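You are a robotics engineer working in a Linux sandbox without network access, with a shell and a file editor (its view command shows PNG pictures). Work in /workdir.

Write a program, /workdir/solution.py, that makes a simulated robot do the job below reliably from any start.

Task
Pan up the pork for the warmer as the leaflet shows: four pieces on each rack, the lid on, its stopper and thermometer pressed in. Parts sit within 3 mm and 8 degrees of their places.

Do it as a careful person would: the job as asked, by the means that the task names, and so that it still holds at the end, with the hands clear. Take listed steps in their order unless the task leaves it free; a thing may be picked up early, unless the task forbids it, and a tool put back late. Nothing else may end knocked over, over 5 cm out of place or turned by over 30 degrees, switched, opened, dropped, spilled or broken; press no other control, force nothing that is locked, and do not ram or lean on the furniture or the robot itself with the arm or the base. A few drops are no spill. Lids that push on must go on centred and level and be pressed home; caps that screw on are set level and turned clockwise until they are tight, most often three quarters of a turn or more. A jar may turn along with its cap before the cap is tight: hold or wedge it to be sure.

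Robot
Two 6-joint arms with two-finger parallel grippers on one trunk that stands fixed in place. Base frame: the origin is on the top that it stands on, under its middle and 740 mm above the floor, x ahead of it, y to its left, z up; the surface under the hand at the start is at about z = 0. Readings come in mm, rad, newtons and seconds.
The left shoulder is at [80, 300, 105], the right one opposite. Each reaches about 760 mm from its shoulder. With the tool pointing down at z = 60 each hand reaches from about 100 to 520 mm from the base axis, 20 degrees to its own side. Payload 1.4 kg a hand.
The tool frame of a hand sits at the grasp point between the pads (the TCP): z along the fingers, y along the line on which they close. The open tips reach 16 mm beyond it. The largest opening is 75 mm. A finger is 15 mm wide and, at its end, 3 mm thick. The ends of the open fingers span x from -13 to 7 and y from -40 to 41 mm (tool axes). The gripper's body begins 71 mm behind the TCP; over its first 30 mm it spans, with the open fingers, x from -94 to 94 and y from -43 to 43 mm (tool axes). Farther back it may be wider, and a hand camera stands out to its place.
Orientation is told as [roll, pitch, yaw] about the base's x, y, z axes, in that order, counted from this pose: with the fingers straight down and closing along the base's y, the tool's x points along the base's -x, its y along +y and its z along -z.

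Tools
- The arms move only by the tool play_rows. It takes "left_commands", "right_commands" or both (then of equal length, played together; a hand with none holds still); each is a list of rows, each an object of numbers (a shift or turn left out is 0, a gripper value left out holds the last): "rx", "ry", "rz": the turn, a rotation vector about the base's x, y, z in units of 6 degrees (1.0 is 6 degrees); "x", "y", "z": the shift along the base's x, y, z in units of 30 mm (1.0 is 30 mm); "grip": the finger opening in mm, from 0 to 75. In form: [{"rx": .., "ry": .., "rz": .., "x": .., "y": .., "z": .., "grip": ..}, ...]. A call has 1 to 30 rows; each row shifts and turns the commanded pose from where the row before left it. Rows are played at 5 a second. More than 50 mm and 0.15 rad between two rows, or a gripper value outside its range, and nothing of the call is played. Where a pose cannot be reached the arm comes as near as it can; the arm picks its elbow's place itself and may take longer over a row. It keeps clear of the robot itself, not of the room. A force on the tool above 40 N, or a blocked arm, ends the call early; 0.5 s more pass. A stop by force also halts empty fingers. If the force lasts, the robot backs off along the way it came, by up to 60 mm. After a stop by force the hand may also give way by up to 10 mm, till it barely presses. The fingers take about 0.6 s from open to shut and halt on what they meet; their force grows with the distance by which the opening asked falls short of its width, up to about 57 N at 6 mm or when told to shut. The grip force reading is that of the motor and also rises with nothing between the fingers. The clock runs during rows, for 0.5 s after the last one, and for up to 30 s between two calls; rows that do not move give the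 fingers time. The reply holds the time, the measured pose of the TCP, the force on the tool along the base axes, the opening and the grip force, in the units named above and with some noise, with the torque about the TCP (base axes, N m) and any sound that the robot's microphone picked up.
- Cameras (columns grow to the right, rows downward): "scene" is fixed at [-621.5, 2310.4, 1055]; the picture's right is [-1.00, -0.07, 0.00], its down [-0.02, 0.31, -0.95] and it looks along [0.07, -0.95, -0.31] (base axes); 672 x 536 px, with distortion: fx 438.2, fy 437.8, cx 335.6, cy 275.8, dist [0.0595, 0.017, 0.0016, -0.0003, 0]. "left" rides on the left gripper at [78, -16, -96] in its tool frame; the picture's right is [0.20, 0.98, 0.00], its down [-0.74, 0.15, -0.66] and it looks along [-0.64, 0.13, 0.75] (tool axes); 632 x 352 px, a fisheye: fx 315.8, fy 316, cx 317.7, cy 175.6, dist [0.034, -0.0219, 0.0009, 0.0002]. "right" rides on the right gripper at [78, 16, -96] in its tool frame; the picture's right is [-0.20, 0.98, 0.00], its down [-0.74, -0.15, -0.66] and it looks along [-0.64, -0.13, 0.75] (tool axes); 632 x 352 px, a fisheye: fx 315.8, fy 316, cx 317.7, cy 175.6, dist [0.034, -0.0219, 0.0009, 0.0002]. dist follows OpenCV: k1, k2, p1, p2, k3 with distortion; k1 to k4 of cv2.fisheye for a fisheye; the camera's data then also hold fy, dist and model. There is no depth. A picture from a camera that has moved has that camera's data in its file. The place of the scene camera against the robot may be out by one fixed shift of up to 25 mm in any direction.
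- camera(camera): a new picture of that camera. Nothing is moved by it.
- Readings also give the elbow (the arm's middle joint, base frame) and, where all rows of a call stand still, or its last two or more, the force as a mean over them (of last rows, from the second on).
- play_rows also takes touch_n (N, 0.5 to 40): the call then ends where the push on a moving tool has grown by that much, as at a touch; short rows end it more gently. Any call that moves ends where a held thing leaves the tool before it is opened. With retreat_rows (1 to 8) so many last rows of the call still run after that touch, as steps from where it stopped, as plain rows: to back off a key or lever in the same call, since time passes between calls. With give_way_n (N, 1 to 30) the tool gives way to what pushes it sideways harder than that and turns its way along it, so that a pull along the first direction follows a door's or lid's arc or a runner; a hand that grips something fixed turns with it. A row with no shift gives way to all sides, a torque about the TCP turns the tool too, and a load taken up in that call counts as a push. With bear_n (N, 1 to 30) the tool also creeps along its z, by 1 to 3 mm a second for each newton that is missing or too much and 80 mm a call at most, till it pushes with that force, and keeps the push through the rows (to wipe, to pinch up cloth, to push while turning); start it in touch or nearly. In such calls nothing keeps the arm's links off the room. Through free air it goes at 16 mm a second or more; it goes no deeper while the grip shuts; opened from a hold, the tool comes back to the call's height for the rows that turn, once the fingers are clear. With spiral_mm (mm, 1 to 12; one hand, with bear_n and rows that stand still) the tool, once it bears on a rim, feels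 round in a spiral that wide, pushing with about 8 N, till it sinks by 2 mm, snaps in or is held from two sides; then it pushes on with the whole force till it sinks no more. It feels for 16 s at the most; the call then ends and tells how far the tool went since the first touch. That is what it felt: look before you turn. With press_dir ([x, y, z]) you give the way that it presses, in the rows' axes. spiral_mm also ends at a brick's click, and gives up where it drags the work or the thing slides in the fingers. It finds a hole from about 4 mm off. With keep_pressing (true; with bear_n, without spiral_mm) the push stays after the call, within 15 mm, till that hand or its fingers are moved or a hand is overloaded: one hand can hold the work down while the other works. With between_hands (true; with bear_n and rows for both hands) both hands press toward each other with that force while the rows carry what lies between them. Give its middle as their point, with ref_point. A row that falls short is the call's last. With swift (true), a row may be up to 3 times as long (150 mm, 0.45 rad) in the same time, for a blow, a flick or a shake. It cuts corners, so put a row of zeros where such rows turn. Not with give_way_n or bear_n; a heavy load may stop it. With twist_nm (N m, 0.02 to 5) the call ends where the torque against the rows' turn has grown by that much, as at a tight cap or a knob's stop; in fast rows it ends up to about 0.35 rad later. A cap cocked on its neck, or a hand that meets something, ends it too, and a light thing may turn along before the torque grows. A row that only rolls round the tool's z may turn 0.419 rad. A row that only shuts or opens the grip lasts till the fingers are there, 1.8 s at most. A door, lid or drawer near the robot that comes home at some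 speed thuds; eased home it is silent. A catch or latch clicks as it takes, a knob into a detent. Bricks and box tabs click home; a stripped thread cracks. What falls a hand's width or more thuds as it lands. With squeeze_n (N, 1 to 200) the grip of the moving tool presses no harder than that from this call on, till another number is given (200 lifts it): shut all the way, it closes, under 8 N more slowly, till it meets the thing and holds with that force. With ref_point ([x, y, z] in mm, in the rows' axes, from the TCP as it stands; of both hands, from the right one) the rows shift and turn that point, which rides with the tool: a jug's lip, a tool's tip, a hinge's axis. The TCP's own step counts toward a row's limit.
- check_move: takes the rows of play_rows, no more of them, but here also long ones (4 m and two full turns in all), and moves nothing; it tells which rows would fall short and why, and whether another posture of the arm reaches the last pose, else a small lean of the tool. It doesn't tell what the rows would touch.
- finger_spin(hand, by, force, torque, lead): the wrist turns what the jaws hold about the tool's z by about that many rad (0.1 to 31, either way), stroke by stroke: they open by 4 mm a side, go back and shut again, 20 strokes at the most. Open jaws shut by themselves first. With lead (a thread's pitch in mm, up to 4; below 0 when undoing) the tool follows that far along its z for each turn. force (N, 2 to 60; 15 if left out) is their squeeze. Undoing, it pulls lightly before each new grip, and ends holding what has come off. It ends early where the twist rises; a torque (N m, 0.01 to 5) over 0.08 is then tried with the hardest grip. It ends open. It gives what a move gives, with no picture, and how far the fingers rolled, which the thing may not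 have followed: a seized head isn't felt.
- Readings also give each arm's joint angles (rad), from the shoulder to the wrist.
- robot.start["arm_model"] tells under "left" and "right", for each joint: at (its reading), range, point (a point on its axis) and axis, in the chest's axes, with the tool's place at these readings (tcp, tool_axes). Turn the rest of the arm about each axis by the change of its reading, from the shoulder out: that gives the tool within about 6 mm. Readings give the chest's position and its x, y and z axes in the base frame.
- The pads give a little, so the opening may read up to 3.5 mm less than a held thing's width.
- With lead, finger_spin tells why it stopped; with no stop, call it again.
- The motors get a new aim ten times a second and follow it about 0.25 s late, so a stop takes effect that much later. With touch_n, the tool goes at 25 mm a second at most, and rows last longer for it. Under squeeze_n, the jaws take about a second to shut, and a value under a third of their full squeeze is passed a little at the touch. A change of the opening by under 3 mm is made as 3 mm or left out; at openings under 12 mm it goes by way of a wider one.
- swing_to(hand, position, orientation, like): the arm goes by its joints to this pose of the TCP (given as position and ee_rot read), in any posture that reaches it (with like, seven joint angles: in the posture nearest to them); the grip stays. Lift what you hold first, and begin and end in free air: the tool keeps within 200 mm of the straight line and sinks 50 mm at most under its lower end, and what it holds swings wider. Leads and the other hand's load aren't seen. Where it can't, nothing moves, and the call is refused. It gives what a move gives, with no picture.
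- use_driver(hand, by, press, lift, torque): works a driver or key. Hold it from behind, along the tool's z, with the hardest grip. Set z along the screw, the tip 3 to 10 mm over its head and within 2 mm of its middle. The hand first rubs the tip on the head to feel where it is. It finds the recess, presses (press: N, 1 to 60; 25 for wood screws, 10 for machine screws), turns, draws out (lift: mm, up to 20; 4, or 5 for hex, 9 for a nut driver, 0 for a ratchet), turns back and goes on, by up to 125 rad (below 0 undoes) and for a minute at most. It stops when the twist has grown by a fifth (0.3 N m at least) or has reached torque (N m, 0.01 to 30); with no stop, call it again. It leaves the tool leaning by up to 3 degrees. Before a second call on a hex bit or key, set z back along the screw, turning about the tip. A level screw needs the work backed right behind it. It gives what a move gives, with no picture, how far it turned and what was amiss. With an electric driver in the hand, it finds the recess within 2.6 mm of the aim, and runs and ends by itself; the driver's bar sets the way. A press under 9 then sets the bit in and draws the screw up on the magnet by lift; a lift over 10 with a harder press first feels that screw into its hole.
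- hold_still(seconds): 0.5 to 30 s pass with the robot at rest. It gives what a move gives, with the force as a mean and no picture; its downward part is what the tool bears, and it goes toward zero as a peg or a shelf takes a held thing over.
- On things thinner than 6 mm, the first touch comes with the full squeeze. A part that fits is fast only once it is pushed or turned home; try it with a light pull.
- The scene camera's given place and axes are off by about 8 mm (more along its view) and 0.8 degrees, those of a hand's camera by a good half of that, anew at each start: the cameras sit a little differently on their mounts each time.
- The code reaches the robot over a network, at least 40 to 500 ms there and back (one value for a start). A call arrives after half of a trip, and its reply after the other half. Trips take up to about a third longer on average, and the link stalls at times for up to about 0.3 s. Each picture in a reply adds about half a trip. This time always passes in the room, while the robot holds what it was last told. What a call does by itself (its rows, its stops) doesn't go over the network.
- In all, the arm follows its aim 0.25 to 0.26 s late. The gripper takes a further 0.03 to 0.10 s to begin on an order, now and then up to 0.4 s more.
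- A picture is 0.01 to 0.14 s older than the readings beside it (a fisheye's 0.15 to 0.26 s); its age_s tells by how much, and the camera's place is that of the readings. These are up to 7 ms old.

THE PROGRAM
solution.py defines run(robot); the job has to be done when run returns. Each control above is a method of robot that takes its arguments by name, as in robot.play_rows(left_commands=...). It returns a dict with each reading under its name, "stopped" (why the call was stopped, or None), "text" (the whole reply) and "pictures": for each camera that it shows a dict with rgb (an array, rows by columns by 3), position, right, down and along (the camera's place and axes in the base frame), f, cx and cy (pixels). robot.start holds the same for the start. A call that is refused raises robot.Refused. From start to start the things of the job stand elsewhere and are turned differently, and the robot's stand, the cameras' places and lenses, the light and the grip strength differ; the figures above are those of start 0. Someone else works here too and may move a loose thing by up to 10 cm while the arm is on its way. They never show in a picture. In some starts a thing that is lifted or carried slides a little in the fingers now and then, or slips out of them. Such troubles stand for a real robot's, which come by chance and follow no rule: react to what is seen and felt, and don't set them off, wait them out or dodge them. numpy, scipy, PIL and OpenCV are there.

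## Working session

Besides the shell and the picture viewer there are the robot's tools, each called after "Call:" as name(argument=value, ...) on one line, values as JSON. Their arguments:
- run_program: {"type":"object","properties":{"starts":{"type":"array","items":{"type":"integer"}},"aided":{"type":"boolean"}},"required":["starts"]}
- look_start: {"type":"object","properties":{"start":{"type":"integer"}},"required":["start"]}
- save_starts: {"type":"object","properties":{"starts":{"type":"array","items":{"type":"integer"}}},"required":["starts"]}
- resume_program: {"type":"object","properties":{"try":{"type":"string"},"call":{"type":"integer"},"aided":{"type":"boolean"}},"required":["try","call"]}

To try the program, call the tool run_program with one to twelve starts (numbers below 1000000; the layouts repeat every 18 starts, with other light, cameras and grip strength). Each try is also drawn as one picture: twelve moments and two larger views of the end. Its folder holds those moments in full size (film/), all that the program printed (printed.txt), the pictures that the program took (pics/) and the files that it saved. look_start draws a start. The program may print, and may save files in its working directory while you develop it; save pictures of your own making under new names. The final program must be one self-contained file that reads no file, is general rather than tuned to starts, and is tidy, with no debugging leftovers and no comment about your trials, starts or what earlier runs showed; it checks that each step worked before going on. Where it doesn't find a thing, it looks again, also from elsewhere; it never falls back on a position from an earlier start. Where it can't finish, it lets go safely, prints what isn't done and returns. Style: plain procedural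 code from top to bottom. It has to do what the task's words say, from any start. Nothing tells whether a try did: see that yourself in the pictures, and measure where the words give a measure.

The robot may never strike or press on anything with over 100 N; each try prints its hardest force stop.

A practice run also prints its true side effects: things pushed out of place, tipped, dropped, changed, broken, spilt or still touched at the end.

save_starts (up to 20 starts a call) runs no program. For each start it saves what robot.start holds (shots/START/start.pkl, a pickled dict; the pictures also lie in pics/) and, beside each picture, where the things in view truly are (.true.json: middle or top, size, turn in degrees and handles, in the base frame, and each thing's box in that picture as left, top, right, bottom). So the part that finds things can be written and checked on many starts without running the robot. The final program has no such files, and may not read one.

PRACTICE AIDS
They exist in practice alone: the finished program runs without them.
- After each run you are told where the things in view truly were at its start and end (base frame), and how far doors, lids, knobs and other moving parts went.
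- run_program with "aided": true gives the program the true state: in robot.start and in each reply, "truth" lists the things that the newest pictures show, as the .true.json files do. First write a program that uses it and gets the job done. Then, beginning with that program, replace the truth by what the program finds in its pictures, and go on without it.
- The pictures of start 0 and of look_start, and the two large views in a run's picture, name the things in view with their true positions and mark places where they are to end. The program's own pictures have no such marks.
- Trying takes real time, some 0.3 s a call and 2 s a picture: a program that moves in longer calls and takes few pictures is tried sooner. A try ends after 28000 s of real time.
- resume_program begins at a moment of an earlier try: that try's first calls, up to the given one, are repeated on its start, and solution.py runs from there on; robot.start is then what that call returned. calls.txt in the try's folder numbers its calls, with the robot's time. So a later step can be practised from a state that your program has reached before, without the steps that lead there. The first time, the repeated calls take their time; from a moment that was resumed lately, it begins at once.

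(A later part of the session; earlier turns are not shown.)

Call:
run_program(starts=[44,48,37,43,22,45,39,53], aided=true)

```text
start 44: the program ran to its end; ended at 124 s after 45 calls; force stops 0; side effects: none; picture: runs/017_start44/film.png
truly, at the start (base frame, mm): small roaster pan middle [294.0, 256.0, 30.0], turned -90.0 degrees; low pan rack middle [164.0, 559.0, 21.0], turned 23.0 degrees; tall pan rack middle [429.0, 578.0, 47.0], turned -92.0 degrees; pork piece middle [169.0, -97.0, 20.0], turned -67.0 degrees; pork piece middle [274.0, -138.0, 38.0], turned 2.0 degrees; pork piece middle [262.0, -281.0, 20.0], turned 178.0 degrees; pork piece middle [610.0, 9.0, 20.0], turned 72.0 degrees; pork piece middle [444.0, -63.0, 38.0], turned 58.0 degrees; pork piece middle [436.0, -309.0, 20.0], turned 93.0 degrees; pork piece middle [420.0, -164.0, 38.0], turned -177.0 degrees; domed pan lid middle [587.0, 206.0, 57.0], turned -9.0 degrees; vent stopper middle [597.0, -90.0, 15.0], turned 36.0 degrees; pan thermometer middle [573.0, -183.0, 19.0], turned -170.0 degrees; cooling grate middle [342.0, -100.0, 9.0], turned -90.0 degrees; leaflet middle [642.0, 607.0, 133.0], turned -95.0 degrees
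truly, at the end (base frame, mm): small roaster pan middle [294.0, 256.0, 30.0], turned -90.0 degrees; low pan rack middle [164.0, 559.0, 21.0], turned 23.0 degrees; tall pan rack middle [429.0, 578.0, 47.0], turned -92.0 degrees; pork piece middle [169.0, -97.0, 20.0], turned -67.0 degrees; pork piece middle [274.0, -138.0, 38.0], turned 2.0 degrees; pork piece middle [262.0, -281.0, 20.0], turned 178.0 degrees; pork piece middle [610.0, 9.0, 20.0], turned 72.0 degrees; pork piece middle [444.0, -63.0, 38.0], turned 58.0 degrees; pork piece middle [420.0, -164.0, 38.0], turned -177.0 degrees; domed pan lid middle [587.0, 206.0, 57.0], turned -9.0 degrees; vent stopper middle [597.0, -90.0, 15.0], turned 36.0 degrees; pan thermometer middle [573.0, -183.0, 19.0], turned -170.0 degrees

start 48: the program ran to its end; ended at 702 s after 321 calls; force stops 0; side effects: none; picture: runs/017_start48/film.png
truly, at the start (base frame, mm): small roaster pan middle [270.0, 257.0, 30.0], turned 80.0 degrees; low pan rack middle [140.0, 576.0, 21.0], turned 26.0 degrees; tall pan rack middle [437.0, 585.0, 47.0], turned -90.0 degrees; pork piece middle [196.0, 32.0, 33.0], turned 2.0 degrees; pork piece middle [176.0, -62.0, 27.0], turned -56.0 degrees; pork piece middle [154.0, -178.0, 22.0], turned -103.0 degrees; pork piece middle [521.0, -269.0, 22.0], turned 66.0 degrees; pork piece middle [410.0, 14.0, 38.0], turned -3.0 degrees; pork piece middle [410.0, -62.0, 38.0], turned 4.0 degrees; pork piece middle [360.0, -166.0, 38.0], turned 175.0 degrees; pork piece middle [345.0, -310.0, 20.0], turned 82.0 degrees; domed pan lid middle [567.0, 236.0, 57.0], turned -98.0 degrees; vent stopper middle [576.0, 15.0, 15.0], turned -24.0 degrees; pan thermometer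 middle [614.0, -78.0, 19.0], turned 57.0 degrees; cooling grate middle [342.0, -100.0, 9.0], turned -90.0 degrees; leaflet middle [645.0, 640.0, 133.0], turned -95.0 degrees
truly, at the end (base frame, mm): small roaster pan middle [270.0, 257.0, 30.0], turned 80.0 degrees; low pan rack middle [140.0, 576.0, 21.0], turned 26.0 degrees; tall pan rack middle [437.0, 585.0, 47.0], turned -90.0 degrees; pork piece middle [196.0, 32.0, 33.0], turned 2.0 degrees; pork piece middle [176.0, -62.0, 27.0], turned -56.0 degrees; pork piece middle [154.0, -178.0, 22.0], turned -103.0 degrees; pork piece middle [410.0, 14.0, 38.0], turned -3.0 degrees; pork piece middle [410.0, -62.0, 38.0], turned 4.0 degrees; pork piece middle [360.0, -166.0, 38.0], turned 175.0 degrees; pork piece middle [345.0, -310.0, 20.0], turned 82.0 degrees; domed pan lid middle [269.0, 254.0, 112.0], turned 81.0 degrees; vent stopper middle [257.0, 182.0, 140.0], turned 167.0 degrees; pan thermometer middle [444.0, 112.0, 19.0], turned 50.0 degrees; cooling grate middle [342.0, -100.0, 9.0], turned -90.0 degrees
dev cap

start 37: the program ran to its end; ended at 701 s after 522 calls; force stops 0; side effects: pork gauge is still touched; picture: runs/017_start37/film.png
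truly, at the start (base frame, mm): small roaster pan middle [317.0, 250.0, 30.0], turned -90.0 degrees; low pan rack middle [176.0, 571.0, 21.0], turned 155.0 degrees; tall pan rack middle [437.0, 587.0, 47.0], turned -88.0 degrees; pork piece middle [274.0, -62.0, 38.0], turned -4.0 degrees; pork piece middle [401.0, -198.0, 38.0], turned -146.0 degrees; pork piece middle [231.0, -313.0, 22.0], turned -23.0 degrees; pork piece middle [385.0, 43.0, 38.0], turned -17.0 degrees; pork piece middle [634.0, 5.0, 20.0], turned -145.0 degrees; pork piece middle [397.0, -99.0, 38.0], turned 9.0 degrees; pork piece middle [359.0, -311.0, 20.0], turned -96.0 degrees; domed pan lid middle [596.0, 309.0, 57.0], turned -179.0 degrees; vent stopper middle [507.0, -172.0, 15.0], turned -7.0 degrees; pan thermometer middle [572.0, 112.0, 19.0], turned 47.0 degrees; cooling grate middle [342.0, -100.0, 9.0], turned -90.0 degrees; leaflet middle [631.0, 645.0, 133.0], turned -91.0 degrees
truly, at the end (base frame, mm): small roaster pan middle [319.0, 249.0, 30.0], turned -90.0 degrees; low pan rack middle [176.0, 571.0, 21.0], turned 155.0 degrees; tall pan rack middle [437.0, 587.0, 47.0], turned -88.0 degrees; pork piece middle [180.0, 18.0, 20.0], turned -90.0 degrees; pork piece middle [274.0, -62.0, 38.0], turned -4.0 degrees; pork piece middle [401.0, -198.0, 38.0], turned -146.0 degrees; pork piece middle [231.0, -313.0, 22.0], turned -23.0 degrees; pork piece middle [634.0, 5.0, 20.0], turned -145.0 degrees; pork piece middle [397.0, -99.0, 38.0], turned 9.0 degrees; pork piece middle [359.0, -311.0, 20.0], turned -96.0 degrees; domed pan lid middle [309.0, 261.0, 116.0], turned 97.0 degrees; vent stopper middle [319.0, 188.0, 142.0], turned -20.0 degrees; pan thermometer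 middle [320.0, 323.0, 154.0], turned 59.0 degrees
dev cap

start 43: the program ran to its end; ended at 120 s after 45 calls; force stops 0; side effects: none; picture: runs/017_start43/film.png
truly, at the start (base frame, mm): small roaster pan middle [328.0, 248.0, 30.0], turned -90.0 degrees; low pan rack middle [150.0, 534.0, 21.0], turned -24.0 degrees; tall pan rack middle [462.0, 580.0, 47.0], turned 85.0 degrees; pork piece middle [174.0, 61.0, 20.0], turned -106.0 degrees; pork piece middle [233.0, -293.0, 20.0], turned 174.0 degrees; pork piece middle [573.0, -158.0, 20.0], turned -176.0 degrees; pork piece middle [274.0, -214.0, 38.0], turned -2.0 degrees; pork piece middle [525.0, 64.0, 22.0], turned 1.0 degrees; pork piece middle [410.0, -62.0, 38.0], turned 4.0 degrees; pork piece middle [237.0, -109.0, 38.0], turned -138.0 degrees; pork piece middle [459.0, -186.0, 38.0], turned 51.0 degrees; domed pan lid middle [613.0, 174.0, 57.0], turned 1.0 degrees; vent stopper middle [588.0, -56.0, 15.0], turned -167.0 degrees; pan thermometer middle [327.0, -293.0, 19.0], turned -173.0 degrees; cooling grate middle [342.0, -100.0, 9.0], turned -90.0 degrees; leaflet middle [661.0, 640.0, 133.0], turned -90.0 degrees
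truly, at the end (base frame, mm): small roaster pan middle [328.0, 248.0, 30.0], turned -90.0 degrees; low pan rack middle [150.0, 534.0, 21.0], turned -24.0 degrees; tall pan rack middle [462.0, 580.0, 47.0], turned 85.0 degrees; pork piece middle [174.0, 61.0, 20.0], turned -106.0 degrees; pork piece middle [233.0, -293.0, 20.0], turned 174.0 degrees; pork piece middle [573.0, -158.0, 20.0], turned -176.0 degrees; pork piece middle [525.0, 64.0, 22.0], turned 1.0 degrees; pork piece middle [410.0, -62.0, 38.0], turned 4.0 degrees; pork piece middle [237.0, -109.0, 38.0], turned -138.0 degrees; pork piece middle [459.0, -186.0, 38.0], turned 51.0 degrees; domed pan lid middle [613.0, 174.0, 57.0], turned 1.0 degrees; vent stopper middle [588.0, -56.0, 15.0], turned -167.0 degrees; pan thermometer middle [327.0, -293.0, 19.0], turned -173.0 degrees

start 22: the program ran to its end; ended at 342 s after 128 calls; force stops 0; side effects: none; picture: runs/017_start22/film.png
truly, at the start (base frame, mm): small roaster pan middle [318.0, 266.0, 30.0], turned -92.0 degrees; low pan rack middle [205.0, 690.0, 21.0], turned -110.0 degrees; tall pan rack middle [432.0, 593.0, 47.0], turned -82.0 degrees; pork piece middle [256.0, 10.0, 38.0], turned 9.0 degrees; pork piece middle [264.0, -65.0, 38.0], turned 2.0 degrees; pork piece middle [158.0, -42.0, 20.0], turned -90.0 degrees; pork piece middle [253.0, -211.0, 38.0], turned -179.0 degrees; pork piece middle [391.0, 25.0, 38.0], turned 3.0 degrees; pork piece middle [399.0, -51.0, 38.0], turned 10.0 degrees; pork piece middle [419.0, -156.0, 38.0], turned 151.0 degrees; pork piece middle [385.0, -306.0, 20.0], turned -8.0 degrees; domed pan lid middle [534.0, 250.0, 57.0], turned -93.0 degrees; vent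 stopper middle [612.0, 28.0, 15.0], turned -97.0 degrees; pan thermometer middle [660.0, -154.0, 19.0], turned -102.0 degrees; cooling grate middle [335.0, -96.0, 9.0], turned -84.0 degrees; leaflet middle [661.0, 640.0, 133.0], turned -90.0 degrees
truly, at the end (base frame, mm): small roaster pan middle [318.0, 266.0, 30.0], turned -92.0 degrees; low pan rack middle [205.0, 690.0, 21.0], turned -110.0 degrees; tall pan rack middle [166.0, 581.0, 47.0], turned -27.0 degrees; pork piece middle [256.0, 10.0, 38.0], turned 9.0 degrees; pork piece middle [264.0, -65.0, 38.0], turned 2.0 degrees; pork piece middle [253.0, -211.0, 38.0], turned -179.0 degrees; pork piece middle [101.0, 76.0, 20.0], turned 7.0 degrees; pork piece middle [399.0, -51.0, 38.0], turned 10.0 degrees; pork piece middle [419.0, -156.0, 38.0], turned 151.0 degrees; domed pan lid middle [534.0, 250.0, 57.0], turned -93.0 degrees; pan thermometer middle [660.0, -154.0, 19.0], turned -102.0 degrees

start 45: the program ran to its end; ended at 344 s after 217 calls; force stops 0; side effects: none; picture: runs/017_start45/film.png
truly, at the start (base frame, mm): small roaster pan middle [199.0, 43.0, 30.0], turned 88.0 degrees; low pan rack middle [189.0, 378.0, 21.0], turned -91.0 degrees; tall pan rack middle [466.0, 420.0, 47.0], turned -84.0 degrees; pork piece middle [256.0, -197.0, 38.0], turned -10.0 degrees; pork piece middle [227.0, -321.0, 38.0], turned -10.0 degrees; pork piece middle [555.0, -407.0, 20.0], turned 35.0 degrees; pork piece middle [191.0, -505.0, 22.0], turned 171.0 degrees; pork piece middle [368.0, -72.0, 20.0], turned 66.0 degrees; pork piece middle [370.0, -302.0, 38.0], turned -9.0 degrees; pork piece middle [353.0, -376.0, 38.0], turned -13.0 degrees; pork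 piece middle [335.0, -450.0, 38.0], turned -10.0 degrees; domed pan lid middle [614.0, 27.0, 57.0], turned -178.0 degrees; vent stopper middle [418.0, 113.0, 15.0], turned 156.0 degrees; pan thermometer middle [555.0, -314.0, 19.0], turned 123.0 degrees; cooling grate middle [295.0, -324.0, 9.0], turned -103.0 degrees; leaflet middle [668.0, 446.0, 133.0], turned -90.0 degrees
truly, at the end (base frame, mm): small roaster pan middle [199.0, 43.0, 30.0], turned 88.0 degrees; low pan rack middle [189.0, 378.0, 21.0], turned -91.0 degrees; tall pan rack middle [466.0, 420.0, 47.0], turned -84.0 degrees; pork piece middle [256.0, -197.0, 38.0], turned -10.0 degrees; pork piece middle [227.0, -321.0, 38.0], turned -10.0 degrees; pork piece middle [555.0, -407.0, 20.0], turned 35.0 degrees; pork piece middle [191.0, -505.0, 22.0], turned 171.0 degrees; pork piece middle [368.0, -72.0, 20.0], turned 66.0 degrees; pork piece middle [370.0, -302.0, 38.0], turned -9.0 degrees; pork piece middle [353.0, -376.0, 38.0], turned -13.0 degrees; pork piece middle [335.0, -450.0, 38.0], turned -10.0 degrees; domed pan lid middle [198.0, 44.0, 112.0], turned 89.0 degrees; vent stopper middle [196.0, -29.0, 140.0], turned 175.0 degrees; pan thermometer middle [200.0, 118.0, 131.0], turned -119.0 degrees; cooling grate middle [295.0, -324.0, 9.0], turned -103.0 degrees

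start 39: the program ran to its end; ended at 122 s after 45 calls; force stops 0; side effects: none; picture: runs/017_start39/film.png
truly, at the start (base frame, mm): small roaster pan middle [335.0, 254.0, 30.0], turned -91.0 degrees; low pan rack middle [180.0, 555.0, 21.0], turned -176.0 degrees; tall pan rack middle [432.0, 616.0, 47.0], turned -91.0 degrees; pork piece middle [304.0, -1.0, 38.0], turned -45.0 degrees; pork piece middle [255.0, -124.0, 38.0], turned 53.0 degrees; pork piece middle [268.0, -290.0, 20.0], turned 174.0 degrees; pork piece middle [274.0, -214.0, 38.0], turned -2.0 degrees; pork piece middle [409.0, -304.0, 20.0], turned -9.0 degrees; pork piece middle [184.0, 94.0, 20.0], turned 93.0 degrees; pork piece middle [410.0, -138.0, 38.0], turned 0.0 degrees; pork piece middle [534.0, -223.0, 20.0], turned 132.0 degrees; domed pan lid middle [549.0, 248.0, 57.0], turned -86.0 degrees; vent stopper middle [411.0, 36.0, 33.0], turned -29.0 degrees; pan thermometer middle [719.0, -25.0, 19.0], turned -122.0 degrees; cooling grate middle [342.0, -100.0, 9.0], turned -90.0 degrees; leaflet middle [663.0, 645.0, 133.0], turned -91.0 degrees
truly, at the end (base frame, mm): small roaster pan middle [335.0, 254.0, 30.0], turned -91.0 degrees; low pan rack middle [180.0, 555.0, 21.0], turned -176.0 degrees; tall pan rack middle [432.0, 616.0, 47.0], turned -91.0 degrees; pork piece middle [304.0, -1.0, 38.0], turned -45.0 degrees; pork piece middle [255.0, -124.0, 38.0], turned 53.0 degrees; pork piece middle [268.0, -290.0, 20.0], turned 174.0 degrees; pork piece middle [409.0, -304.0, 20.0], turned -9.0 degrees; pork piece middle [184.0, 94.0, 20.0], turned 93.0 degrees; pork piece middle [534.0, -223.0, 20.0], turned 132.0 degrees; domed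 pan lid middle [549.0, 248.0, 57.0], turned -86.0 degrees; vent stopper middle [411.0, 36.0, 33.0], turned -29.0 degrees; pan thermometer middle [719.0, -25.0, 19.0], turned -122.0 degrees

start 53: the program crashed; ended at 142 s after 55 calls; force stops 0; side effects: pork lid is still touched; picture: runs/017_start53/film.png
truly, at the start (base frame, mm): small roaster pan middle [217.0, 78.0, 30.0], turned -97.0 degrees; low pan rack middle [164.0, 488.0, 21.0], turned 158.0 degrees; tall pan rack middle [437.0, 385.0, 47.0], turned -90.0 degrees; pork piece middle [321.0, -173.0, 38.0], turned -160.0 degrees; pork piece middle [180.0, -301.0, 20.0], turned 89.0 degrees; pork piece middle [287.0, -291.0, 38.0], turned 150.0 degrees; pork piece middle [243.0, -475.0, 31.0], turned 112.0 degrees; pork piece middle [553.0, -340.0, 20.0], turned 3.0 degrees; pork piece middle [410.0, -262.0, 38.0], turned 4.0 degrees; pork piece middle [410.0, -338.0, 38.0], turned 0.0 degrees; pork piece middle [407.0, -510.0, 20.0], turned 142.0 degrees; domed pan lid middle [569.0, 34.0, 57.0], turned -93.0 degrees; pan thermometer middle [673.0, -174.0, 19.0], turned -171.0 degrees; leaflet middle [637.0, 427.0, 133.0], turned -88.0 degrees; cooling grate middle [342.0, -300.0, 9.0], turned -90.0 degrees
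truly, at the end (base frame, mm): small roaster pan middle [217.0, 78.0, 30.0], turned -97.0 degrees; low pan rack middle [164.0, 488.0, 21.0], turned 158.0 degrees; tall pan rack middle [437.0, 385.0, 47.0], turned -90.0 degrees; pork piece middle [180.0, -301.0, 20.0], turned 89.0 degrees; pork piece middle [287.0, -291.0, 38.0], turned 150.0 degrees; pork piece middle [553.0, -340.0, 20.0], turned 3.0 degrees; pork piece middle [410.0, -262.0, 38.0], turned 4.0 degrees; pork piece middle [410.0, -338.0, 38.0], turned 0.0 degrees; domed pan lid middle [485.0, -1.0, 108.0], turned 172.0 degrees; vent stopper middle [524.0, -404.0, 15.0], turned 167.0 degrees; pan thermometer middle [673.0, -174.0, 19.0], turned -171.0 degrees; cooling grate middle [342.0, -300.0, 9.0], turned -90.0 degrees
, plan)
    ~~~~~~~~~^^^^^^^^^^^^^
  File "solution.py", line 1947, in carry_out
    set_down(world, plan, close_by)
    ~~~~~~~~^^^^^^^^^^^^^^^^^^^^^^^
  File "solution.py", line 1923, in set_down
    bring(world, arm, place, plan.opening)
    ~~~~~^^^^^^^^^^^^^^^^^^^^^^^^^^^^^^^^^
  File "solution.py", line 1854, in bring
    look(world, arm, place.parent if place.parent and place.parent.kind in (PAN, LID) else None)
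    ~~~~^^^^^^^^^^^^^^^^^^^^^^^^^^^^^^^^^^^^^^^^^^^^^^^^^^^^^^^^^^^^^^^^^^^^^^^^^^^^^^^^^^^^^^^^
  File "solution.py", line 2146, in <lambda>
    g = globals()[name]; globals()[name] = lambda *a, **k: f(g, *a, **k)
                                                           ~^^^^^^^^^^^^
  File "solution.py", line 2212, in _
    _fits.clear(); v = g(w, arm, wanted)
                       ~^^^^^^^^^^^^^^^^
  File "solution.py", line 1456, in look
    thing.seen = follow(world, view, thing)
                 ~~~~~~^^^^^^^^^^^^^^^^^^^^
  File "solution.py", line 2146, in <lambda>
    g = globals()[name]; globals()[name] = lambda *a, **k: f(g, *a, **k)
                                                           ~^^^^^^^^^^^^
  File "solution.py", line 2209, in _
    b = t.pose; r = g(w, v, t); _say('  FOLLOW', t.kind.name, w.things.index(t), r, (t.pose - b)[:3, 3].round(1), _err(w, t)); return r
                    ~^^^^^^^^^
  File "solution.py", line 1360, in follow
    for sighting in sightings(world, view, [thing], before[:3, 3], 140, floor):
                    ~~~~~~~~~^^^^^^^^^^^^^^^^^^^^^^^^^^^^^^^^^^^^^^^^^^^^^^^^^
  File "solution.py", line 903, in sightings
    found = fit(view, kind, pose, spread, blinds(world, thing)[:1], pose)
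  File "solution.py", line 465, in fit
    strength, jacobian = profiles(view, edges, pose[:3, 3], reach)
                         ~~~~~~~~^^^^^^^^^^^^^^^^^^^^^^^^^^^^^^^^^
  File "solution.py", line 409, in profiles
    values[chosen] = sample(view.images[channel], spots[chosen]).mean(-1)
                     ~~~~~~^^^^^^^^^^^^^^^^^^^^^^^^^^^^^^^^^^^^^
  File "solution.py", line 363, in sample
    return cv2.remap(image, flat, None, cv2.INTER_LINEAR, borderMode=cv2.BORDER_REPLICATE).reshape(pixels.shape[:-1])
           ~~~~~~~~~^^^^^^^^^^^^^^^^^^^^^^^^^^^^^^^^^^^^^^^^^^^^^^^^^^^^^^^^^^^^^^^^^^^^^^
cv2.error: OpenCV(4.12.0) /io/opencv/modules/imgproc/src/imgwarp.cpp:1713: error: (-215:Assertion failed) dst.cols < SHRT_MAX && dst.rows < SHRT_MAX && src.cols < SHRT_MAX && src.rows < SHRT_MAX in function 'remap'
```

```bash
cd /workdir; for s in 44 43 39 22 53; do echo == $s; tail -n +19 runs/017_start$s/dev.txt | grep -vE "^  " | head -30 | cut -c1-200; done
```

```text
== 44
[44 115s]   look lid:0.8/0.64/3 hol:0.4/0.87/0 | lid True err [ 0.4 -0.1 -1. ] yaw 0.3 tilt 0/0
[44 115s] INSPECT lid 4 err [ 0.3  0.  -1. ] yaw 0.4 tilt 0/0 => err [ 0.4 -0.1 -1. ] yaw 0.3 tilt 0/0
[44 115s] CLEARING lid 0
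[45 123s] END real 778 s, cpu 202 s
== 43
[44 110s]   look lid:0.8/0.47/2 pan!:0.2/0.29/1 hol:0.7/0.69/2 | lid True err [-0.1  0.1 -0.9] yaw 0.3 tilt 0/0
[44 110s] INSPECT lid 4 err [-0.1  0.1 -1. ] yaw 0.3 tilt 0/0 => err [-0.1  0.1 -0.9] yaw 0.3 tilt 0/0
[44 110s] CLEARING lid 0
[45 120s] END real 446 s, cpu 71 s
== 39
[44 113s]   look lid:0.7/0.59/9 pan!:0.3/0.33/4 | lid True err [ 0.6  0.5 -0.9] yaw -0.2 tilt 0/0
[44 113s] INSPECT lid 4 err [ 0.5  0.4 -0.9] yaw -0.2 tilt 0/0 => err [ 0.6  0.5 -0.9] yaw -0.2 tilt 0/0
[44 113s] CLEARING lid 0
[45 122s] END real 1044 s, cpu 463 s
== 22
[44 126s]   look lid:0.8/0.56/4 pan:0.6/0.60/1 | lid True err [ 0.1  0.5 -0.9] yaw 0.2 tilt 0/0
[44 126s] INSPECT lid 4 err [-0.  -0.1 -0.9] yaw 0.2 tilt 0/0 => err [ 0.1  0.5 -0.9] yaw 0.2 tilt 0/0
[44 126s] CLEARING lid 10
[46 140s]   look lid:0.2/0.62/1 sto:1.0/0.97/2 | stopper True err [-0.   0.7  1. ] yaw -0.0 tilt 2/0
[46 140s] INSPECT stopper 15 err [-1.1  0.6  2. ] yaw -0.0 tilt 2/0 => err [-0.   0.7  1. ] yaw -0.0 tilt 2/0
[46 140s] CLEARING lid 10
[46 140s] PLAN left stopper 15 [605.  24.   2.] -> [104. -96.   0.] RELAY cost 6.4 lean 38 tilt 0 true 0 cpu 181
[48 156s]   look lid:0.2/0.53/13 sto:1.0/0.87/2 the:1.0/0.59/9 hol:0.6/0.83/13 | stopper True err [0.1 1.2 0.5] yaw -0.0 tilt 2/0
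[51 162s]   look lid!:0.2/0.23/8 sto:1.0/0.84/5 the:1.0/0.66/4 hol:0.4/0.91/13 | None
[54 167s]   settle 3  [3.2 3.6 2.4] [-0.2  0.2 -2.1] 0.2 deg [-0.1, 0.1, -0.1]
[55 169s]   grip (0, 200) 15.6 55.0
[59 178s]   held True [-1.  -0.2 -0.4] [ 0.2  0.1 -0.1] err [-0.7  1.3  0.7] yaw -0.0 tilt 1/0
[59 178s]   look gra:0.3/0.60/1 | None
[60 180s]   settle 1  [ 1.4 -2.5  2.2] [-1.1  1.6  0.1] 0.3 deg [0.3, -1.4, 0.0]
[62 183s]   held True [-0.  -0.1 -0. ] [ 0.1 -0.  -0.1] err [-1.1  2.9 -1.3] yaw -0.0 tilt 0/1
[62 183s]   look  | None
[65 188s]   settle 3  [-0.1  0.4  2.4] [-0.3  0.5 -1. ] 0.2 deg [0.5, -0.2, 0.0]
[67 192s]   settle 1  [ 0.  -0.7  2.5] [-0.6  0.  -0.3] 0.2 deg [-0.3, -0.1, -0.1]
[68 193s]   grip (31,) 30.6 0.2
[71 197s]   look gra:0.2/0.50/0 sto:1.0/0.80/0 | stopper True err [ 0.2  1.4 -0.7] yaw -0.0 tilt 0/0
[71 197s] CLEARING lid 10
[73 208s]   look gra:0.4/0.61/4 hol:0.5/0.75/3 | pork True err [ 0.1  1.9 -0.7] yaw -0.8 tilt 1/0
[73 208s]   MEASURE [-58.  -6. 251.] [100   0   0   0   0   0   0   0]
[75 211s]   look gra:0.3/0.71/1 the:0.8/0.85/2 hol:0.8/0.76/0 | pork True err [ 3.2  0.5 -0.8] yaw -0.8 tilt 1/0
[75 211s]   MEASURE [ 52.  -5. 247.] [100   0   0   0   0   0   0   0]
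[75 211s] INSPECT pork 9 err [ 0.   1.9 -0.7] yaw -0.8 tilt 1/0 => err [2.1 1.2 0. ] yaw -0.7 tilt 0/0
[75 211s] CLEARING lid 10
[75 211s] PLAN right pork 9 [385.  23.  18.] -> [98. 79.  0.] RELAY cost 4.2 lean 10 tilt 0 true 0 cpu 194
[78 230s]   look gra:0.3/0.62/11 lid:0.5/0.44/2 pan:0.2/0.63/1 hol:0.6/0.73/14 | pork True err [2.2 0.9 0.1] yaw -0.8 tilt 0/0
[82 238s]   settle 2  [ 0.1 -0.9 -3.6] [-0.2 -0.4 -1.3] 0.3 deg [-0.7, 0.4, -1.7]
== 53
[44 108s]   look lid:0.6/0.58/9 | lid True err [ 0.1  0.9 -1. ] yaw 0.1 tilt 0/0
[44 108s] INSPECT lid 4 err [ 0.1  0.9 -0.9] yaw 0.1 tilt 0/0 => err [ 0.1  0.9 -1. ] yaw 0.1 tilt 0/0
[44 108s] PLAN right lid 4 [569.  37.   0.] -> [482.   3.   0.] RELAY cost 4.9 lean 50 tilt -14 true 0 cpu 75
[47 128s]   look lid:0.5/0.42/3 pan:0.3/0.55/2 | lid True err [ 0.3  0.5 -0.9] yaw 0.3 tilt 0/0
[50 132s]   look lid!:0.2/0.36/6 pan:0.2/0.44/1 | None
[50 132s]   settle 0  [0.1 0.3 1.7] [0.1 0.3 1.7] 0.3 deg None
[51 133s]   grip (0, 200) 11.5 59.1
[55 142s]   held True [ 1.  -0.   0.8] [-0.2 -0.  -0. ] err [-0.3 -0.4 -1.3] yaw -0.3 tilt 1/1
[55 142s] Traceback (most recent call last):
cv2.error: OpenCV(4.12.0) /io/opencv/modules/imgproc/src/imgwarp.cpp:1713: error: (-215:Assertion failed) dst.cols < SHRT_MAX && dst.rows < SHRT_MAX && src.cols < SHRT_MAX && src.rows < SHRT_MAX in fu
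```

```bash
cd /workdir; for s in 45 48 37; do echo == $s; tail -n +19 runs/017_start$s/dev.txt | grep -E "PLAN|PLACED|PRINT|TEXT|FOLLOW|PRESS|CLEARING|HOP|HOLE" | head -40 | cut -c1-330; done
```

```text
== 45
[44 110s] PLAN left lid 4 [618.  30.  -0.] -> [203.  46.  55.]  cost 2.5 lean 49 tilt -0 true 0 cpu 62
[55 129s]   FOLLOW pan 0 False [0. 0. 0.] err [ 0.  -0.1  0. ] yaw 0.4 tilt 0/0
[68 145s]   FOLLOW lid 4 False [0. 0. 0.] err [-0.4 -0.2 -1. ] yaw -0.6 tilt 0/0
[68 145s] PLACED lid [1. 0. 0.] TRUE off [1. 1.] z [55.0, 168.0] yaw 1 tilt 0
[74 160s] PLAN left stopper 15 [423. 115.   2.] -> [201. -26. 125.]  cost 1.3 lean 24 tilt 1 true 0 cpu 65
[105 202s] HOP stopper 4.5 lean 25 | above h 11.2 xy [-4.8 -2.3] F None true (11.0, 1) @100 | down h 9.1 xy [-4.1 -4. ] F None true (9.0, 1) @102 | more h 8.7 xy [-3.9 -4.1] F None true (8.0, 3) @104
[113 208s] HOP stopper 2.5 lean 25 | above h 12.5 xy [ 2.  -0.2] F None true (13.0, 1) @108 | down h 7.5 xy [ 1.9 -0.1] F None true (8.0, 1) @110 | more h 6.7 xy [1.4 0.1] F None true (7.0, 2) @112
[118 214s] HOLE stopper calls 4 h 6.0
[119 216s]   TEXT None | ['heard: snap'] [[-0.6, 0.8, 1.9]]
[120 217s] PRESS True calls 2 from z 130.8 moved [-1.2  1.2 -6. ]
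[124 221s] PLACED stopper [0.9 0.5 0.2] TRUE off [0.5 0.6] z [125.0, 154.0] yaw 86 tilt 0
[129 234s] PLAN right thermometer 16 [ 559. -311.   -0.] -> [204. 122. 111.]  cost 1.1 lean 25 tilt -0 true 0 cpu 68
[164 282s] HOP thermometer 4 lean 24 | above h 25.9 xy [-1.6 -4.5] F None true (25.0, 1) @159 | down h 22.1 xy [-1.4 -4. ] F None true (22.0, 2) @161 | more h 22.2 xy [-1.2 -3.3] F None true (21.0, 3) @163
[178 296s] HOP thermometer 3 lean 24 | above h 25.5 xy [2.1 0.7] F None true (26.0, 0) @173 | down h 7.9 xy [ 1.5 -0.2] F None true (9.0, 1) @175 | more h 7.6 xy [1.6 0.1] F None true (8.0, 2) @177
[192 311s] HOP thermometer 2 lean 24 | above h 25.1 xy [ 2.2 -2.1] F None true (26.0, 1) @187 | down h 8.2 xy [ 2.  -0.1] F None true (9.0, 1) @189 | more h 5.8 xy [ 2.1 -0. ] F None true (7.0, 2) @191
[204 323s] HOP thermometer 1 lean 24 | above h 26.0 xy [-1.1 -1.1] F None true (26.0, 1) @199 | down h 8.0 xy [-0.3  0.6] F None true (9.0, 1) @201 | more h 7.3 xy [-0.   0.9] F None true (8.0, 1) @203
[206 325s] HOLE thermometer calls 1 h 13.6
[209 329s]   TEXT None | ['heard: snap'] [[-0.8, -1.0, 7.1]]
[210 330s] PRESS True calls 4 from z 124.8 moved [ -0.6   0.1 -13.5]
[214 335s] PLACED thermometer [0.4 0.9 0.2] TRUE off [-0.5 -0.3] z [112.0, 151.0] yaw -28 tilt 0
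== 48
[44 110s] PLAN left lid 4 [570. 245.   0.] -> [543. 194.   0.] RELAY cost 5.0 lean 44 tilt -28 true 0 cpu 207
[67 150s] PLAN left lid 4 [542. 194.  -0.] -> [271. 264.  55.]  cost 1.4 lean 37 tilt 34 true 0 cpu 208
[79 172s]   FOLLOW pan 0 False [0. 0. 0.] err [-0.6  1.5 -0. ] yaw 0.7 tilt 0/0
[92 188s] PLACED lid [2.1 0.6 1. ] TRUE off [-0.2  1. ] z [55.0, 168.0] yaw 0 tilt 0
[98 216s] PLAN left stopper 15 [581.  23.   1.] -> [ 98. -41.   0.] RELAY cost 8.8 lean 33 tilt 1 true 0 cpu 238
[127 275s] PLAN left stopper 15 [ 97. -42.  -1.] -> [261. 191. 126.]  cost 1.5 lean 20 tilt 0 true 0 cpu 241
[137 292s]   TEXT stopped in row 4 (left hand): the held thing left the tool; the commanded pose is now the measured one | [] [[0.1, -0.7, -1.1]]
[137 292s] PRINT setback: the left arm was stopped: stopped in row 4 (left hand): the held thing left the tool; the commanded pose is now the measured one
[138 293s] PRINT setback: the left arm was stopped: stopped in row 4 (left hand): the held thing left the tool; the commanded pose is now the measured one
[142 300s]   FOLLOW stopper 15 False [0. 0. 0.] err [60.1 -8.3  1.2] yaw 0.0 tilt 0/47
[144 303s]   FOLLOW stopper 15 False [0. 0. 0.] err [60.1 -8.3  1.2] yaw 0.0 tilt 0/47
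[146 309s]   FOLLOW stopper 15 True [-15.7  57.5   1. ] err [ 1.5 -0.3  2.2] yaw -0.0 tilt 2/47
[148 315s]   FOLLOW stopper 15 False [0. 0. 0.] err [ 1.4 -0.4  2.3] yaw -0.0 tilt 2/47
[150 318s]   FOLLOW stopper 15 False [0. 0. 0.] err [ 1.4 -0.4  2.3] yaw -0.0 tilt 2/47
[152 321s] PLAN left stopper 15 [138.  27.   0.] -> [262. 190. 127.]  cost 2.9 lean 18 tilt 1 true 47 cpu 244
[155 330s]   FOLLOW stopper 15 False [0. 0. 0.] err [ 0.1 -1.1  1.7] yaw -0.0 tilt 2/47
[155 330s] PRINT setback: the stopper is not seen before the hand
[158 337s]   FOLLOW stopper 15 False [0. 0. 0.] err [ 0.1 -1.   1.7] yaw -0.0 tilt 2/47
[160 339s]   FOLLOW stopper 15 False [0. 0. 0.] err [ 0.1 -1.   1.7] yaw -0.0 tilt 2/47
[162 343s]   FOLLOW stopper 15 False [0. 0. 0.] err [ 0.1 -0.9  1.8] yaw -0.0 tilt 2/47
[164 348s] PLAN left stopper 15 [141.  28.   2.] -> [262. 191. 127.]  cost 3.0 lean 15 tilt 1 true 47 cpu 246
[166 357s]   FOLLOW stopper 15 False [0. 0. 0.] err [ 2.1 -0.3  3.5] yaw -0.0 tilt 5/47
[166 357s] PRINT setback: the stopper is not seen before the hand
[169 363s]   FOLLOW stopper 15 False [0. 0. 0.] err [ 2.2 -0.3  3.5] yaw -0.0 tilt 5/47
[171 366s]   FOLLOW stopper 15 False [0. 0. 0.] err [ 2.2 -0.3  3.5] yaw -0.0 tilt 5/47
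[173 370s]   FOLLOW stopper 15 False [0. 0. 0.] err [ 2.2 -0.3  3.6] yaw -0.0 tilt 5/47
[175 373s] PLAN left stopper 15 [140.  27.   3.] -> [261. 191. 127.]  cost 3.8 lean 14 tilt 3 true 47 cpu 249
[177 380s]   FOLLOW stopper 15 False [0. 0. 0.] err [ 0.9 -1.2  4.3] yaw -0.0 tilt 7/47
[177 380s] PRINT setback: the stopper is not seen before the hand
[180 387s]   FOLLOW stopper 15 False [0. 0. 0.] err [ 1.  -1.2  4.3] yaw -0.0 tilt 7/47
[182 390s]   FOLLOW stopper 15 False [0. 0. 0.] err [ 0.9 -1.1  4.4] yaw -0.0 tilt 7/47
[184 392s] PLAN left stopper 15 [139.  27.   3.] -> [261. 191. 127.]  cost 4.8 lean 14 tilt 2 true 47 cpu 251
[187 401s]   FOLLOW stopper 15 False [0. 0. 0.] err [-0.  -0.7  4.2] yaw -0.0 tilt 7/47
[187 401s] PRINT setback: the stopper is not seen before the hand
[190 408s]   FOLLOW stopper 15 False [0. 0. 0.] err [-0.  -0.7  4.2] yaw -0.0 tilt 7/47
[192 410s]   FOLLOW stopper 15 False [0. 0. 0.] err [ 0.  -0.7  4.2] yaw -0.0 tilt 7/47
[194 415s] PLAN left stopper 15 [140.  28.   2.] -> [261. 191. 127.]  cost 5.9 lean 13 tilt 2 true 47 cpu 261
[197 432s]   FOLLOW stopper 15 False [0. 0. 0.] err [ 0.9 -0.1  2.9] yaw -0.0 tilt 7/47
[197 432s] PRINT setback: the stopper is not seen before the hand
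[200 438s]   FOLLOW stopper 15 False [0. 0. 0.] err [ 0.9 -0.   2.8] yaw -0.0 tilt 7/47
== 37
[44 103s] PLAN left lid 4 [596. 305.   0.] -> [316. 247.  55.]  cost 1.9 lean 39 tilt 28 true 0 cpu 61
[53 116s] PRINT setback: no free way for the left arm
[54 129s] PRINT setback: no free way for the left arm
[55 139s] PRINT setback: no spot for the lid
[67 158s] PLAN left lid 4 [578. 306.   1.] -> [317. 247.  55.]  cost 2.7 lean 54 tilt 49 true 0 cpu 84
[80 183s]   FOLLOW pan 0 False [0. 0. 0.] err [ 0.1 -0.   0.2] yaw -0.0 tilt 0/0
[92 198s] PLACED lid [1.3 1.8 0.9] TRUE off [2. 2.] z [55.0, 168.0] yaw 0 tilt 0
[99 218s] PLAN right stopper 15 [ 506. -176.    3.] -> [316. 174. 125.]  cost 2.7 lean 36 tilt -1 true 0 cpu 90
[125 251s] HOP stopper 4.5 lean 39 | above h 12.5 xy [-5.  -1.4] F None true (13.0, 2) @120 | down h 7.5 xy [-3.5  1.1] F None true (7.0, 3) @122 | more h 5.5 xy [-3.2  1.7] F None true (6.0, 4) @124
[135 259s] HOP stopper 2.5 lean 38 | above h 11.7 xy [1.5 1.6] F None true (12.0, 2) @130 | down h 7.8 xy [2.4 2.5] F None true (8.0, 3) @132 | more h 7.3 xy [2.3 2.9] F None true (8.0, 4) @134
[143 268s] HOLE stopper calls 7 h 6.2
[146 271s]   TEXT None | ['heard: snap'] [[0.2, 0.8, 9.8]]
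[147 273s] PRESS True calls 4 from z 131.6 moved [-1.2 -1.6 -5.3]
[151 277s] PLACED stopper [1.5 0.4 0.3] TRUE off [0.5 0.1] z [125.0, 154.0] yaw 63 tilt 0
[156 291s] PLAN left thermometer 16 [572. 107.   1.] -> [316. 321. 112.]  cost 1.6 lean 28 tilt 0 true 0 cpu 93
[180 322s] HOP thermometer 4 lean 28 | above h 25.9 xy [-3.2 -1.5] F None true (26.0, 0) @175 | down h 20.8 xy [-4.7 -2.9] F None true (21.0, 3) @177 | more h 18.5 xy [ 1.5 -6.1] F None true (19.0, 8) @179
[189 329s] HOP thermometer 3 lean 37 | above h 24.3 xy [-0.  3.] F None true (25.0, 3) @184 | down h 19.7 xy [5.3 1.8] F None true (21.0, 2) @186 | more h 19.2 xy [9.6 0.4] F None true (20.0, 4) @188
[199 337s] HOP thermometer 2 lean 36 | above h 25.9 xy [ 0.2 -1.9] F None true (25.0, 8) @194 | down h 12.3 xy [ 5.2 -3.6] F None true (12.0, 6) @196 | more h 6.1 xy [ 6.  -3.7] F None true (6.0, 6) @198
[213 351s] HOP thermometer 1 lean 35 | above h 31.7 xy [3.6 3.2] F None true (30.0, 7) @208 | down h 22.9 xy [4.9 1.7] F None true (22.0, 6) @210 | more h 10.3 xy [6.6 1.3] F None true (9.0, 6) @212
[220 359s] HOLE thermometer calls 6 h 10.9
[228 369s] PRESS False calls 8 from z 123.1 moved [ 0.9 -0.9 -1.5]
[232 373s] PLACED thermometer [9.5 7.2 2.9] TRUE off [ 6.5 -4.3] z [121.0, 165.0] yaw -31 tilt 6
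[234 378s] PLAN left thermometer 16 [322. 324. 121.] -> [316. 321. 112.]  cost 2.2 lean 34 tilt 1 true 6 cpu 95
[246 395s]   FOLLOW lid 4 False [0. 0. 0.] err [-8.3  0.5 -3.1] yaw 1.1 tilt 0/1
[259 408s] HOP thermometer 4 lean 36 | above h 25.5 xy [-1.3  4. ] F None true (26.0, 2) @254 | down h 22.8 xy [-0.   3.6] F None true (25.0, 2) @256 | more h 8.3 xy [7.  2.9] F None true (10.0, 2) @258
[269 416s] HOP thermometer 3 lean 36 | above h 25.4 xy [ 2.9 -1.8] F None true (26.0, 3) @264 | down h 19.8 xy [10.3 -2.7] F None true (21.0, 2) @266 | more h 19.2 xy [14.7 -3.1] F None true (21.0, 3) @268
[278 423s] HOP thermometer 2 lean 35 | above h 24.8 xy [1.4 0.2] F None true (24.0, 4) @273 | down h 9.9 xy [4.2 3.3] F None true (10.0, 3) @275 | more h 8.3 xy [5.2 2.8] F None true (9.0, 3) @277
[287 430s] HOP thermometer 1 lean 36 | above h 25.6 xy [-1.  -1.5] F None true (26.0, 4) @282 | down h 22.8 xy [ 6.4 -1.7] F None true (25.0, 2) @284 | more h 18.4 xy [12.9 -2.7] F None true (21.0, 3) @286
[292 436s] HOLE thermometer calls 4 h 10.9
[300 446s] PRESS False calls 8 from z 122.8 moved [ 1.9  1.  -2.4]
[304 450s] PLACED thermometer [3.8 6.3 0.4] TRUE off [7.5 3.8] z [122.0, 162.0] yaw -21 tilt 1
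[306 455s] PLAN left thermometer 16 [316. 324. 120.] -> [317. 321. 112.]  cost 1.8 lean 40 tilt 1 true 6 cpu 98
[316 469s]   FOLLOW lid 4 False [0. 0. 0.] err [-7.5 -5.3 -4.1] yaw -3.0 tilt 0/1
[327 480s] HOP thermometer 4 lean 40 | above h 24.4 xy [-2.8  3.8] F None true (26.0, 1) @322 | down h 10.3 xy [-3.6  3.3] F None true (12.0, 1) @324 | more h 8.4 xy [1.3 3.6] F None true (10.0, 1) @326
[336 487s] HOP thermometer 3 lean 40 | above h 26.1 xy [-0.  -2.4] F None true (28.0, 1) @331 | down h 18.9 xy [ 7.9 -3. ] F None true (21.0, 3) @333 | more h 18.6 xy [15.7 -3.3] F None true (20.0, 5) @335
[346 496s] HOP thermometer 2 lean 40 | above h 25.2 xy [-0.4  2.2] F None true (27.0, 2) @341 | down h 14.8 xy [3.4 2.5] F None true (16.0, 1) @343 | more h 7.9 xy [3.1 2.5] F None true (10.0, 1) @345
[355 503s] HOP thermometer 1 lean 41 | above h 25.2 xy [-0.5 -0.9] F None true (28.0, 2) @350 | down h 18.9 xy [8.2 0.6] F None true (22.0, 2) @352 | more h 17.5 xy [16.  -0.1] F None true (20.0, 5) @354
[426 596s] PRINT setback: the thermometer missed its hole
[430 600s]   FOLLOW lid 4 False [0. 0. 0.] err [-9.6 -8.3 -5.1] yaw -7.0 tilt 0/2
[444 614s] HOP thermometer 4 lean 40 | above h 25.1 xy [3.5 1.5] F None true (26.0, 5) @439 | down h 19.6 xy [14.  -0.2] F None true (22.0, 3) @441 | more h 19.5 xy [14.9 -0.5] F None true (22.0, 4) @443
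```

```bash
cd /workdir; export OMP_NUM_THREADS=1; sed -n 1,40p dev/t1.py; ls /tmp/holder*.npy | wc -l; awk -F'[][ ]' '$2>=127 && $2<=142' runs/017_start48/dev.txt | cut -c1-200; python3 dev/a1.py 017_start44 44 4; python3 dev/a1.py 017_start39 44 4
```

```text
# offline survey test on logged runs
from lib import *
import lib,sys,time
NAME={'pan':'small roaster pan','low rack':'low pan rack','tall rack':'tall pan rack','lid':'domed pan lid','grate':'cooling grate','pork':'pork piece','stopper':'vent stopper','thermometer':'pan thermometer','leaflet':'leaflet'}
def replay(run,upto=42):
    L=entries(run);S={v['n']:v for v in shots(run)}
    rob=Record(start=L[0][3]);w=new_world(rob);V=[]
    for n,name,a,d in L[1:]:
        if len(V)==20: break
        if 'left_position' in d: note(w,d)
        if n in S:
            rob.camera=lambda camera:{'pictures':{camera:{'rgb':S[n]['rgb']}}};arm=w.arms[S[n]['hand']];v=take_view(w,arm);v.n=n;v.rgb=S[n]['rgb'];V.append(v)
            if arm.opening>70: f=find_camera_mount(arm,v);v.mount=(round(f.score,2),round(f.surprise))
    return w,V
def gauge(w,T):
    A=[];B=[]
    for t in w.things:
        if t.pose is not None and t.kind in(PAN,GRATE,LOW_RACK,TALL_RACK,LID): A.append(t.pose[:2,3]);B.append([u for u in T if u['name']==NAME[t.kind.name]][0]['centre'][:2])
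    A=np.array(A);B=np.array(B);a=A-A.mean(0);b=B-B.mean(0);th=np.arctan2((a[:,0]*b[:,1]-a[:,1]*b[:,0]).sum(),(a*b).sum());return shift(*B.mean(0))@turn(2,th)@shift(*-A.mean(0))
ERR=[]
def compare(w,T,verbose=True):
    G=gauge(w,T);out=''
    for t in w.things:
        if t.pose is None: out+=f' MISSING {t.kind.name} |';continue
        if t.kind is HOLDER: continue
        p=G@t.pose;c=middle(t.kind,p);us=[u for u in T if u['name']==NAME[t.kind.name]]
        if not us: out+=f' notruth {t.kind.name} {c} |';continue
        u=min(us,key=lambda u:length(c-u['centre']));e=turn(2,-heading(p))[:3,:3]@(c-u['centre']);dy=((heading(p)/DEG-u['yaw']+90)%180-90)*(t.kind.period>0)
        dt=np.arccos(min(p[2,2],1))/DEG-u['tilt']
        if t.kind is PORK and u['tilt']<3: ERR.append([*e,dy,dt])
        bad=np.abs(e).max()>(3 if t.kind is not LEAFLET else 10) or abs(dy)>4 or 6<abs(dt)<60
        if bad or verbose: out+=f" {t.kind.name[:4]} {e.round(1)} {dy:.1f} t{u['tilt']}/{u['tilt']+dt:.0f} |"
    return out
def surveyed(run):
    w,V=replay(run);tours=[V,[]];lib.tour=lambda w,stray=0:tours.pop(0);survey(w);return w,V,truth(run)
if __name__=='__main__':
  for s in sys.argv[1:]:
    run='runs/'+s if 'start' in s else f'runs/006_start{s}';t0=time.process_time();w,V,T=surveyed(run)
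    print(s,round(time.process_time()-t0),compare(w,T,len(sys.argv)==2),flush=True)
    pickle.dump((w.arms,w.things,w.spread),open(f'/tmp/world{s}.pkl','wb'))
12
[127 275s]   look gra:0.3/0.67/4 sto:1.0/0.98/2 | stopper True err [ 0.8  1.6 -1.6] yaw 0.0 tilt 0/0
[127 275s] INSPECT stopper 15 err [ 0.3  2.2 -1.3] yaw 0.0 tilt 0/0 => err [ 0.8  1.6 -1.6] yaw 0.0 tilt 0/0
[127 275s] PLAN left stopper 15 [ 97. -42.  -1.] -> [261. 191. 126.]  cost 1.5 lean 20 tilt 0 true 0 cpu 241
[129 281s]   look gra:0.3/0.71/10 sto:1.0/0.87/0 | stopper True err [ 0.9  1.5 -1.4] yaw 0.0 tilt 1/0
[132 285s]   look gra:0.2/0.66/0 sto:1.0/0.89/5 | None
[133 287s]   settle 1  [ 0.3 -1.8  2.8] [-0.6 -0.6 -0.5] 0.3 deg [-1.4, 0.2, 0.4]
[134 288s]   grip (0, 200) 15.2 51.6
[137 292s]   TEXT stopped in row 4 (left hand): the held thing left the tool; the commanded pose is now the measured one | [] [[0.1, -0.7, -1.1]]
[137 292s] PRINT setback: the left arm was stopped: stopped in row 4 (left hand): the held thing left the tool; the commanded pose is now the measured one
[138 293s] PRINT setback: the left arm was stopped: stopped in row 4 (left hand): the held thing left the tool; the commanded pose is now the measured one
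[138 293s] RECOVER <run_path>.Setback: the left arm was stopped: stopped in row 4 (left hand): the held thing left the tool; the commanded pose is now the measured one
[140 296s]   grip (31,) 31.0 0.1
[142 300s]   FOLLOW stopper 15 False [0. 0. 0.] err [60.1 -8.3  1.2] yaw 0.0 tilt 0/47
[142 300s]   look gra:0.5/0.79/3 sto!:1.0/0.44/8 | stopper False err [60.1 -8.3  1.2] yaw 0.0 tilt 0/47
lid [582.31 204.45  -0.02] -8.698386677743704
left take 57 [(21.0, 'table', 0.53, 4, 'lift', 0.6, 'z', array([ 0.67, -0.6 , -0.43])), (21.0, 'table', 0.63, 4, 'lift', 0.69, 'z', array([ 0.68, -0.55, -0.49])), (21.0, 'table', 0.73, 4, 'lift', 0.79, 'z', array([ 0.69, -0.49, -0.54]))]
left give 66 [(21.0, 'table', 0.28, 5, 'lift', 0.46, 'z', array([ 0.75, -0.  , -0.66])), (21.0, 'table', 0.31, 5, 'lift', 0.46, 'z', array([ 0.67, -0.  , -0.74])), (21.0, 'table', 0.33, 3, 'lift', 0.45, 'z', array([ 0.57, -0.  , -0.82]))]
left take 54 [(21.0, 'table', 0.52, 4, 'lift', 0.6, 'z', array([ 0.71, -0.6 , -0.38])), (21.0, 'table', 0.62, 4, 'lift', 0.69, 'z', array([ 0.71, -0.54, -0.44])), (21.0, 'table', 0.74, 4, 'lift', 0.8, 'z', array([ 0.72, -0.48, -0.5 ]))]
left give 56 [(21.0, 'table', 0.21, 3, 'lift', 0.31, 'z', array([ 0.47,  0.07, -0.88])), (21.0, 'table', 0.37, 1, 'lift', 0.54, 'z', array([ 0.79, -0.07, -0.61])), (21.0, 'table', 0.44, 3, 'lift', 0.53, 'z', array([ 0.69, -0.07, -0.72]))]
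right take 0 [(21.0, 'table', 0.03, 2, 'lift', -1.0, 'z', array([ 0.66,  0.52, -0.54])), (21.0, 'table', 0.03, 2, 'lift', -1.0, 'z', array([ 0.75,  0.45, -0.49])), (21.0, 'table', 0.01, 2, 'lift', -1.0, 'z', array([ 0.82,  0.38, -0.43]))]
right give 9 [(21.0, 'table', 0.74, 2, 'lift', 0.47, 'z', array([ 0.31,  0.75, -0.58])), (21.0, 'table', 0.63, 2, 'lift', 0.31, 'z', array([ 0.23,  0.75, -0.61])), (21.0, 'table', 0.52, 2, 'lift', 0.06, 'z', array([ 0.16,  0.75, -0.64]))]
right take 5 [(21.0, 'table', 0.28, 2, 'lift', -0.05, 'z', array([ 0.85,  0.36, -0.38])), (21.0, 'table', 0.16, 5, 'lift', -1.0, 'z', array([ 0.77,  0.46, -0.44])), (21.0, 'table', 0.15, 5, 'lift', -1.0, 'z', array([ 0.68,  0.54, -0.5 ]))]
right give 11 [(21.0, 'table', 0.84, 2, 'lift', 0.6, 'z', array([ 0.29,  0.79, -0.54])), (21.0, 'table', 0.73, 2, 'lift', 0.45, 'z', array([ 0.21,  0.79, -0.58])), (21.0, 'table', 0.62, 2, 'lift', 0.27, 'z', array([ 0.13,  0.79, -0.6 ]))]
lid [551.72 248.95   0.05] -86.03357293966899
left take 112 [(21.0, 'table', 0.25, 3, 'lift', 0.37, 'z', array([ 0.29, -0.74, -0.61])), (21.0, 'table', 0.32, 5, 'lift', 0.46, 'z', array([ 0.36, -0.73, -0.58])), (21.0, 'table', 0.32, 5, 'lift', 0.46, 'z', array([ 0.43, -0.73, -0.54]))]
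left give 83 [(21.0, 'table', 0.34, 5, 'lift', 0.42, 'z', array([ 0.76, -0.02, -0.66])), (21.0, 'table', 0.34, 5, 'lift', 0.42, 'z', array([ 0.67, -0.01, -0.74])), (21.0, 'table', 0.35, 5, 'lift', 0.42, 'z', array([ 0.57, -0.01, -0.82]))]
left take 101 [(21.0, 'table', 0.26, 5, 'lift', 0.4, 'z', array([ 0.34, -0.77, -0.54])), (21.0, 'table', 0.26, 5, 'lift', 0.4, 'z', array([ 0.42, -0.76, -0.5 ])), (21.0, 'table', 0.26, 5, 'lift', 0.39, 'z', array([ 0.48, -0.76, -0.44]))]
left give 76 [(21.0, 'table', 0.23, 5, 'lift', 0.37, 'z', array([ 0.79,  0.05, -0.61])), (21.0, 'table', 0.24, 5, 'lift', 0.37, 'z', array([ 0.69,  0.06, -0.72])), (21.0, 'table', 0.25, 5, 'lift', 0.37, 'z', array([ 0.59,  0.06, -0.81]))]
right take 0 [(21.0, 'table', 0.05, 2, 'lift', -1.0, 'z', array([ 0.44,  0.79, -0.43])), (21.0, 'table', 0.02, 5, 'lift', 0.02, 'z', array([ 0.44,  0.79, -0.43])), (21.0, 'table', 0.01, 5, 'lift', -0.01, 'z', array([ 0.51,  0.71, -0.49]))]
right give 12 [(21.0, 'table', 0.94, 2, 'lift', 0.76, 'z', array([ 0.51,  0.74, -0.43])), (21.0, 'table', 0.85, 2, 'lift', 0.64, 'z', array([ 0.45,  0.75, -0.49])), (21.0, 'table', 0.75, 2, 'lift', 0.5, 'z', array([ 0.39,  0.75, -0.54]))]
right take 2 [(21.0, 'table', 0.31, 2, 'lift', 0.04, 'z', array([ 0.43,  0.82, -0.38])), (21.0, 'table', 0.07, 2, 'lift', -1.0, 'z', array([ 0.52,  0.73, -0.44])), (21.0, 'table', 0.04, 5, 'lift', 0.05, 'z', array([ 0.52,  0.73, -0.44]))]
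right give 15 [(21.0, 'table', 1.05, 2, 'lift', 0.89, 'z', array([ 0.5 ,  0.78, -0.38])), (21.0, 'table', 0.96, 2, 'lift', 0.77, 'z', array([ 0.44,  0.78, -0.44])), (21.0, 'table', 0.85, 2, 'lift', 0.64, 'z', array([ 0.38,  0.78, -0.5 ]))]
```

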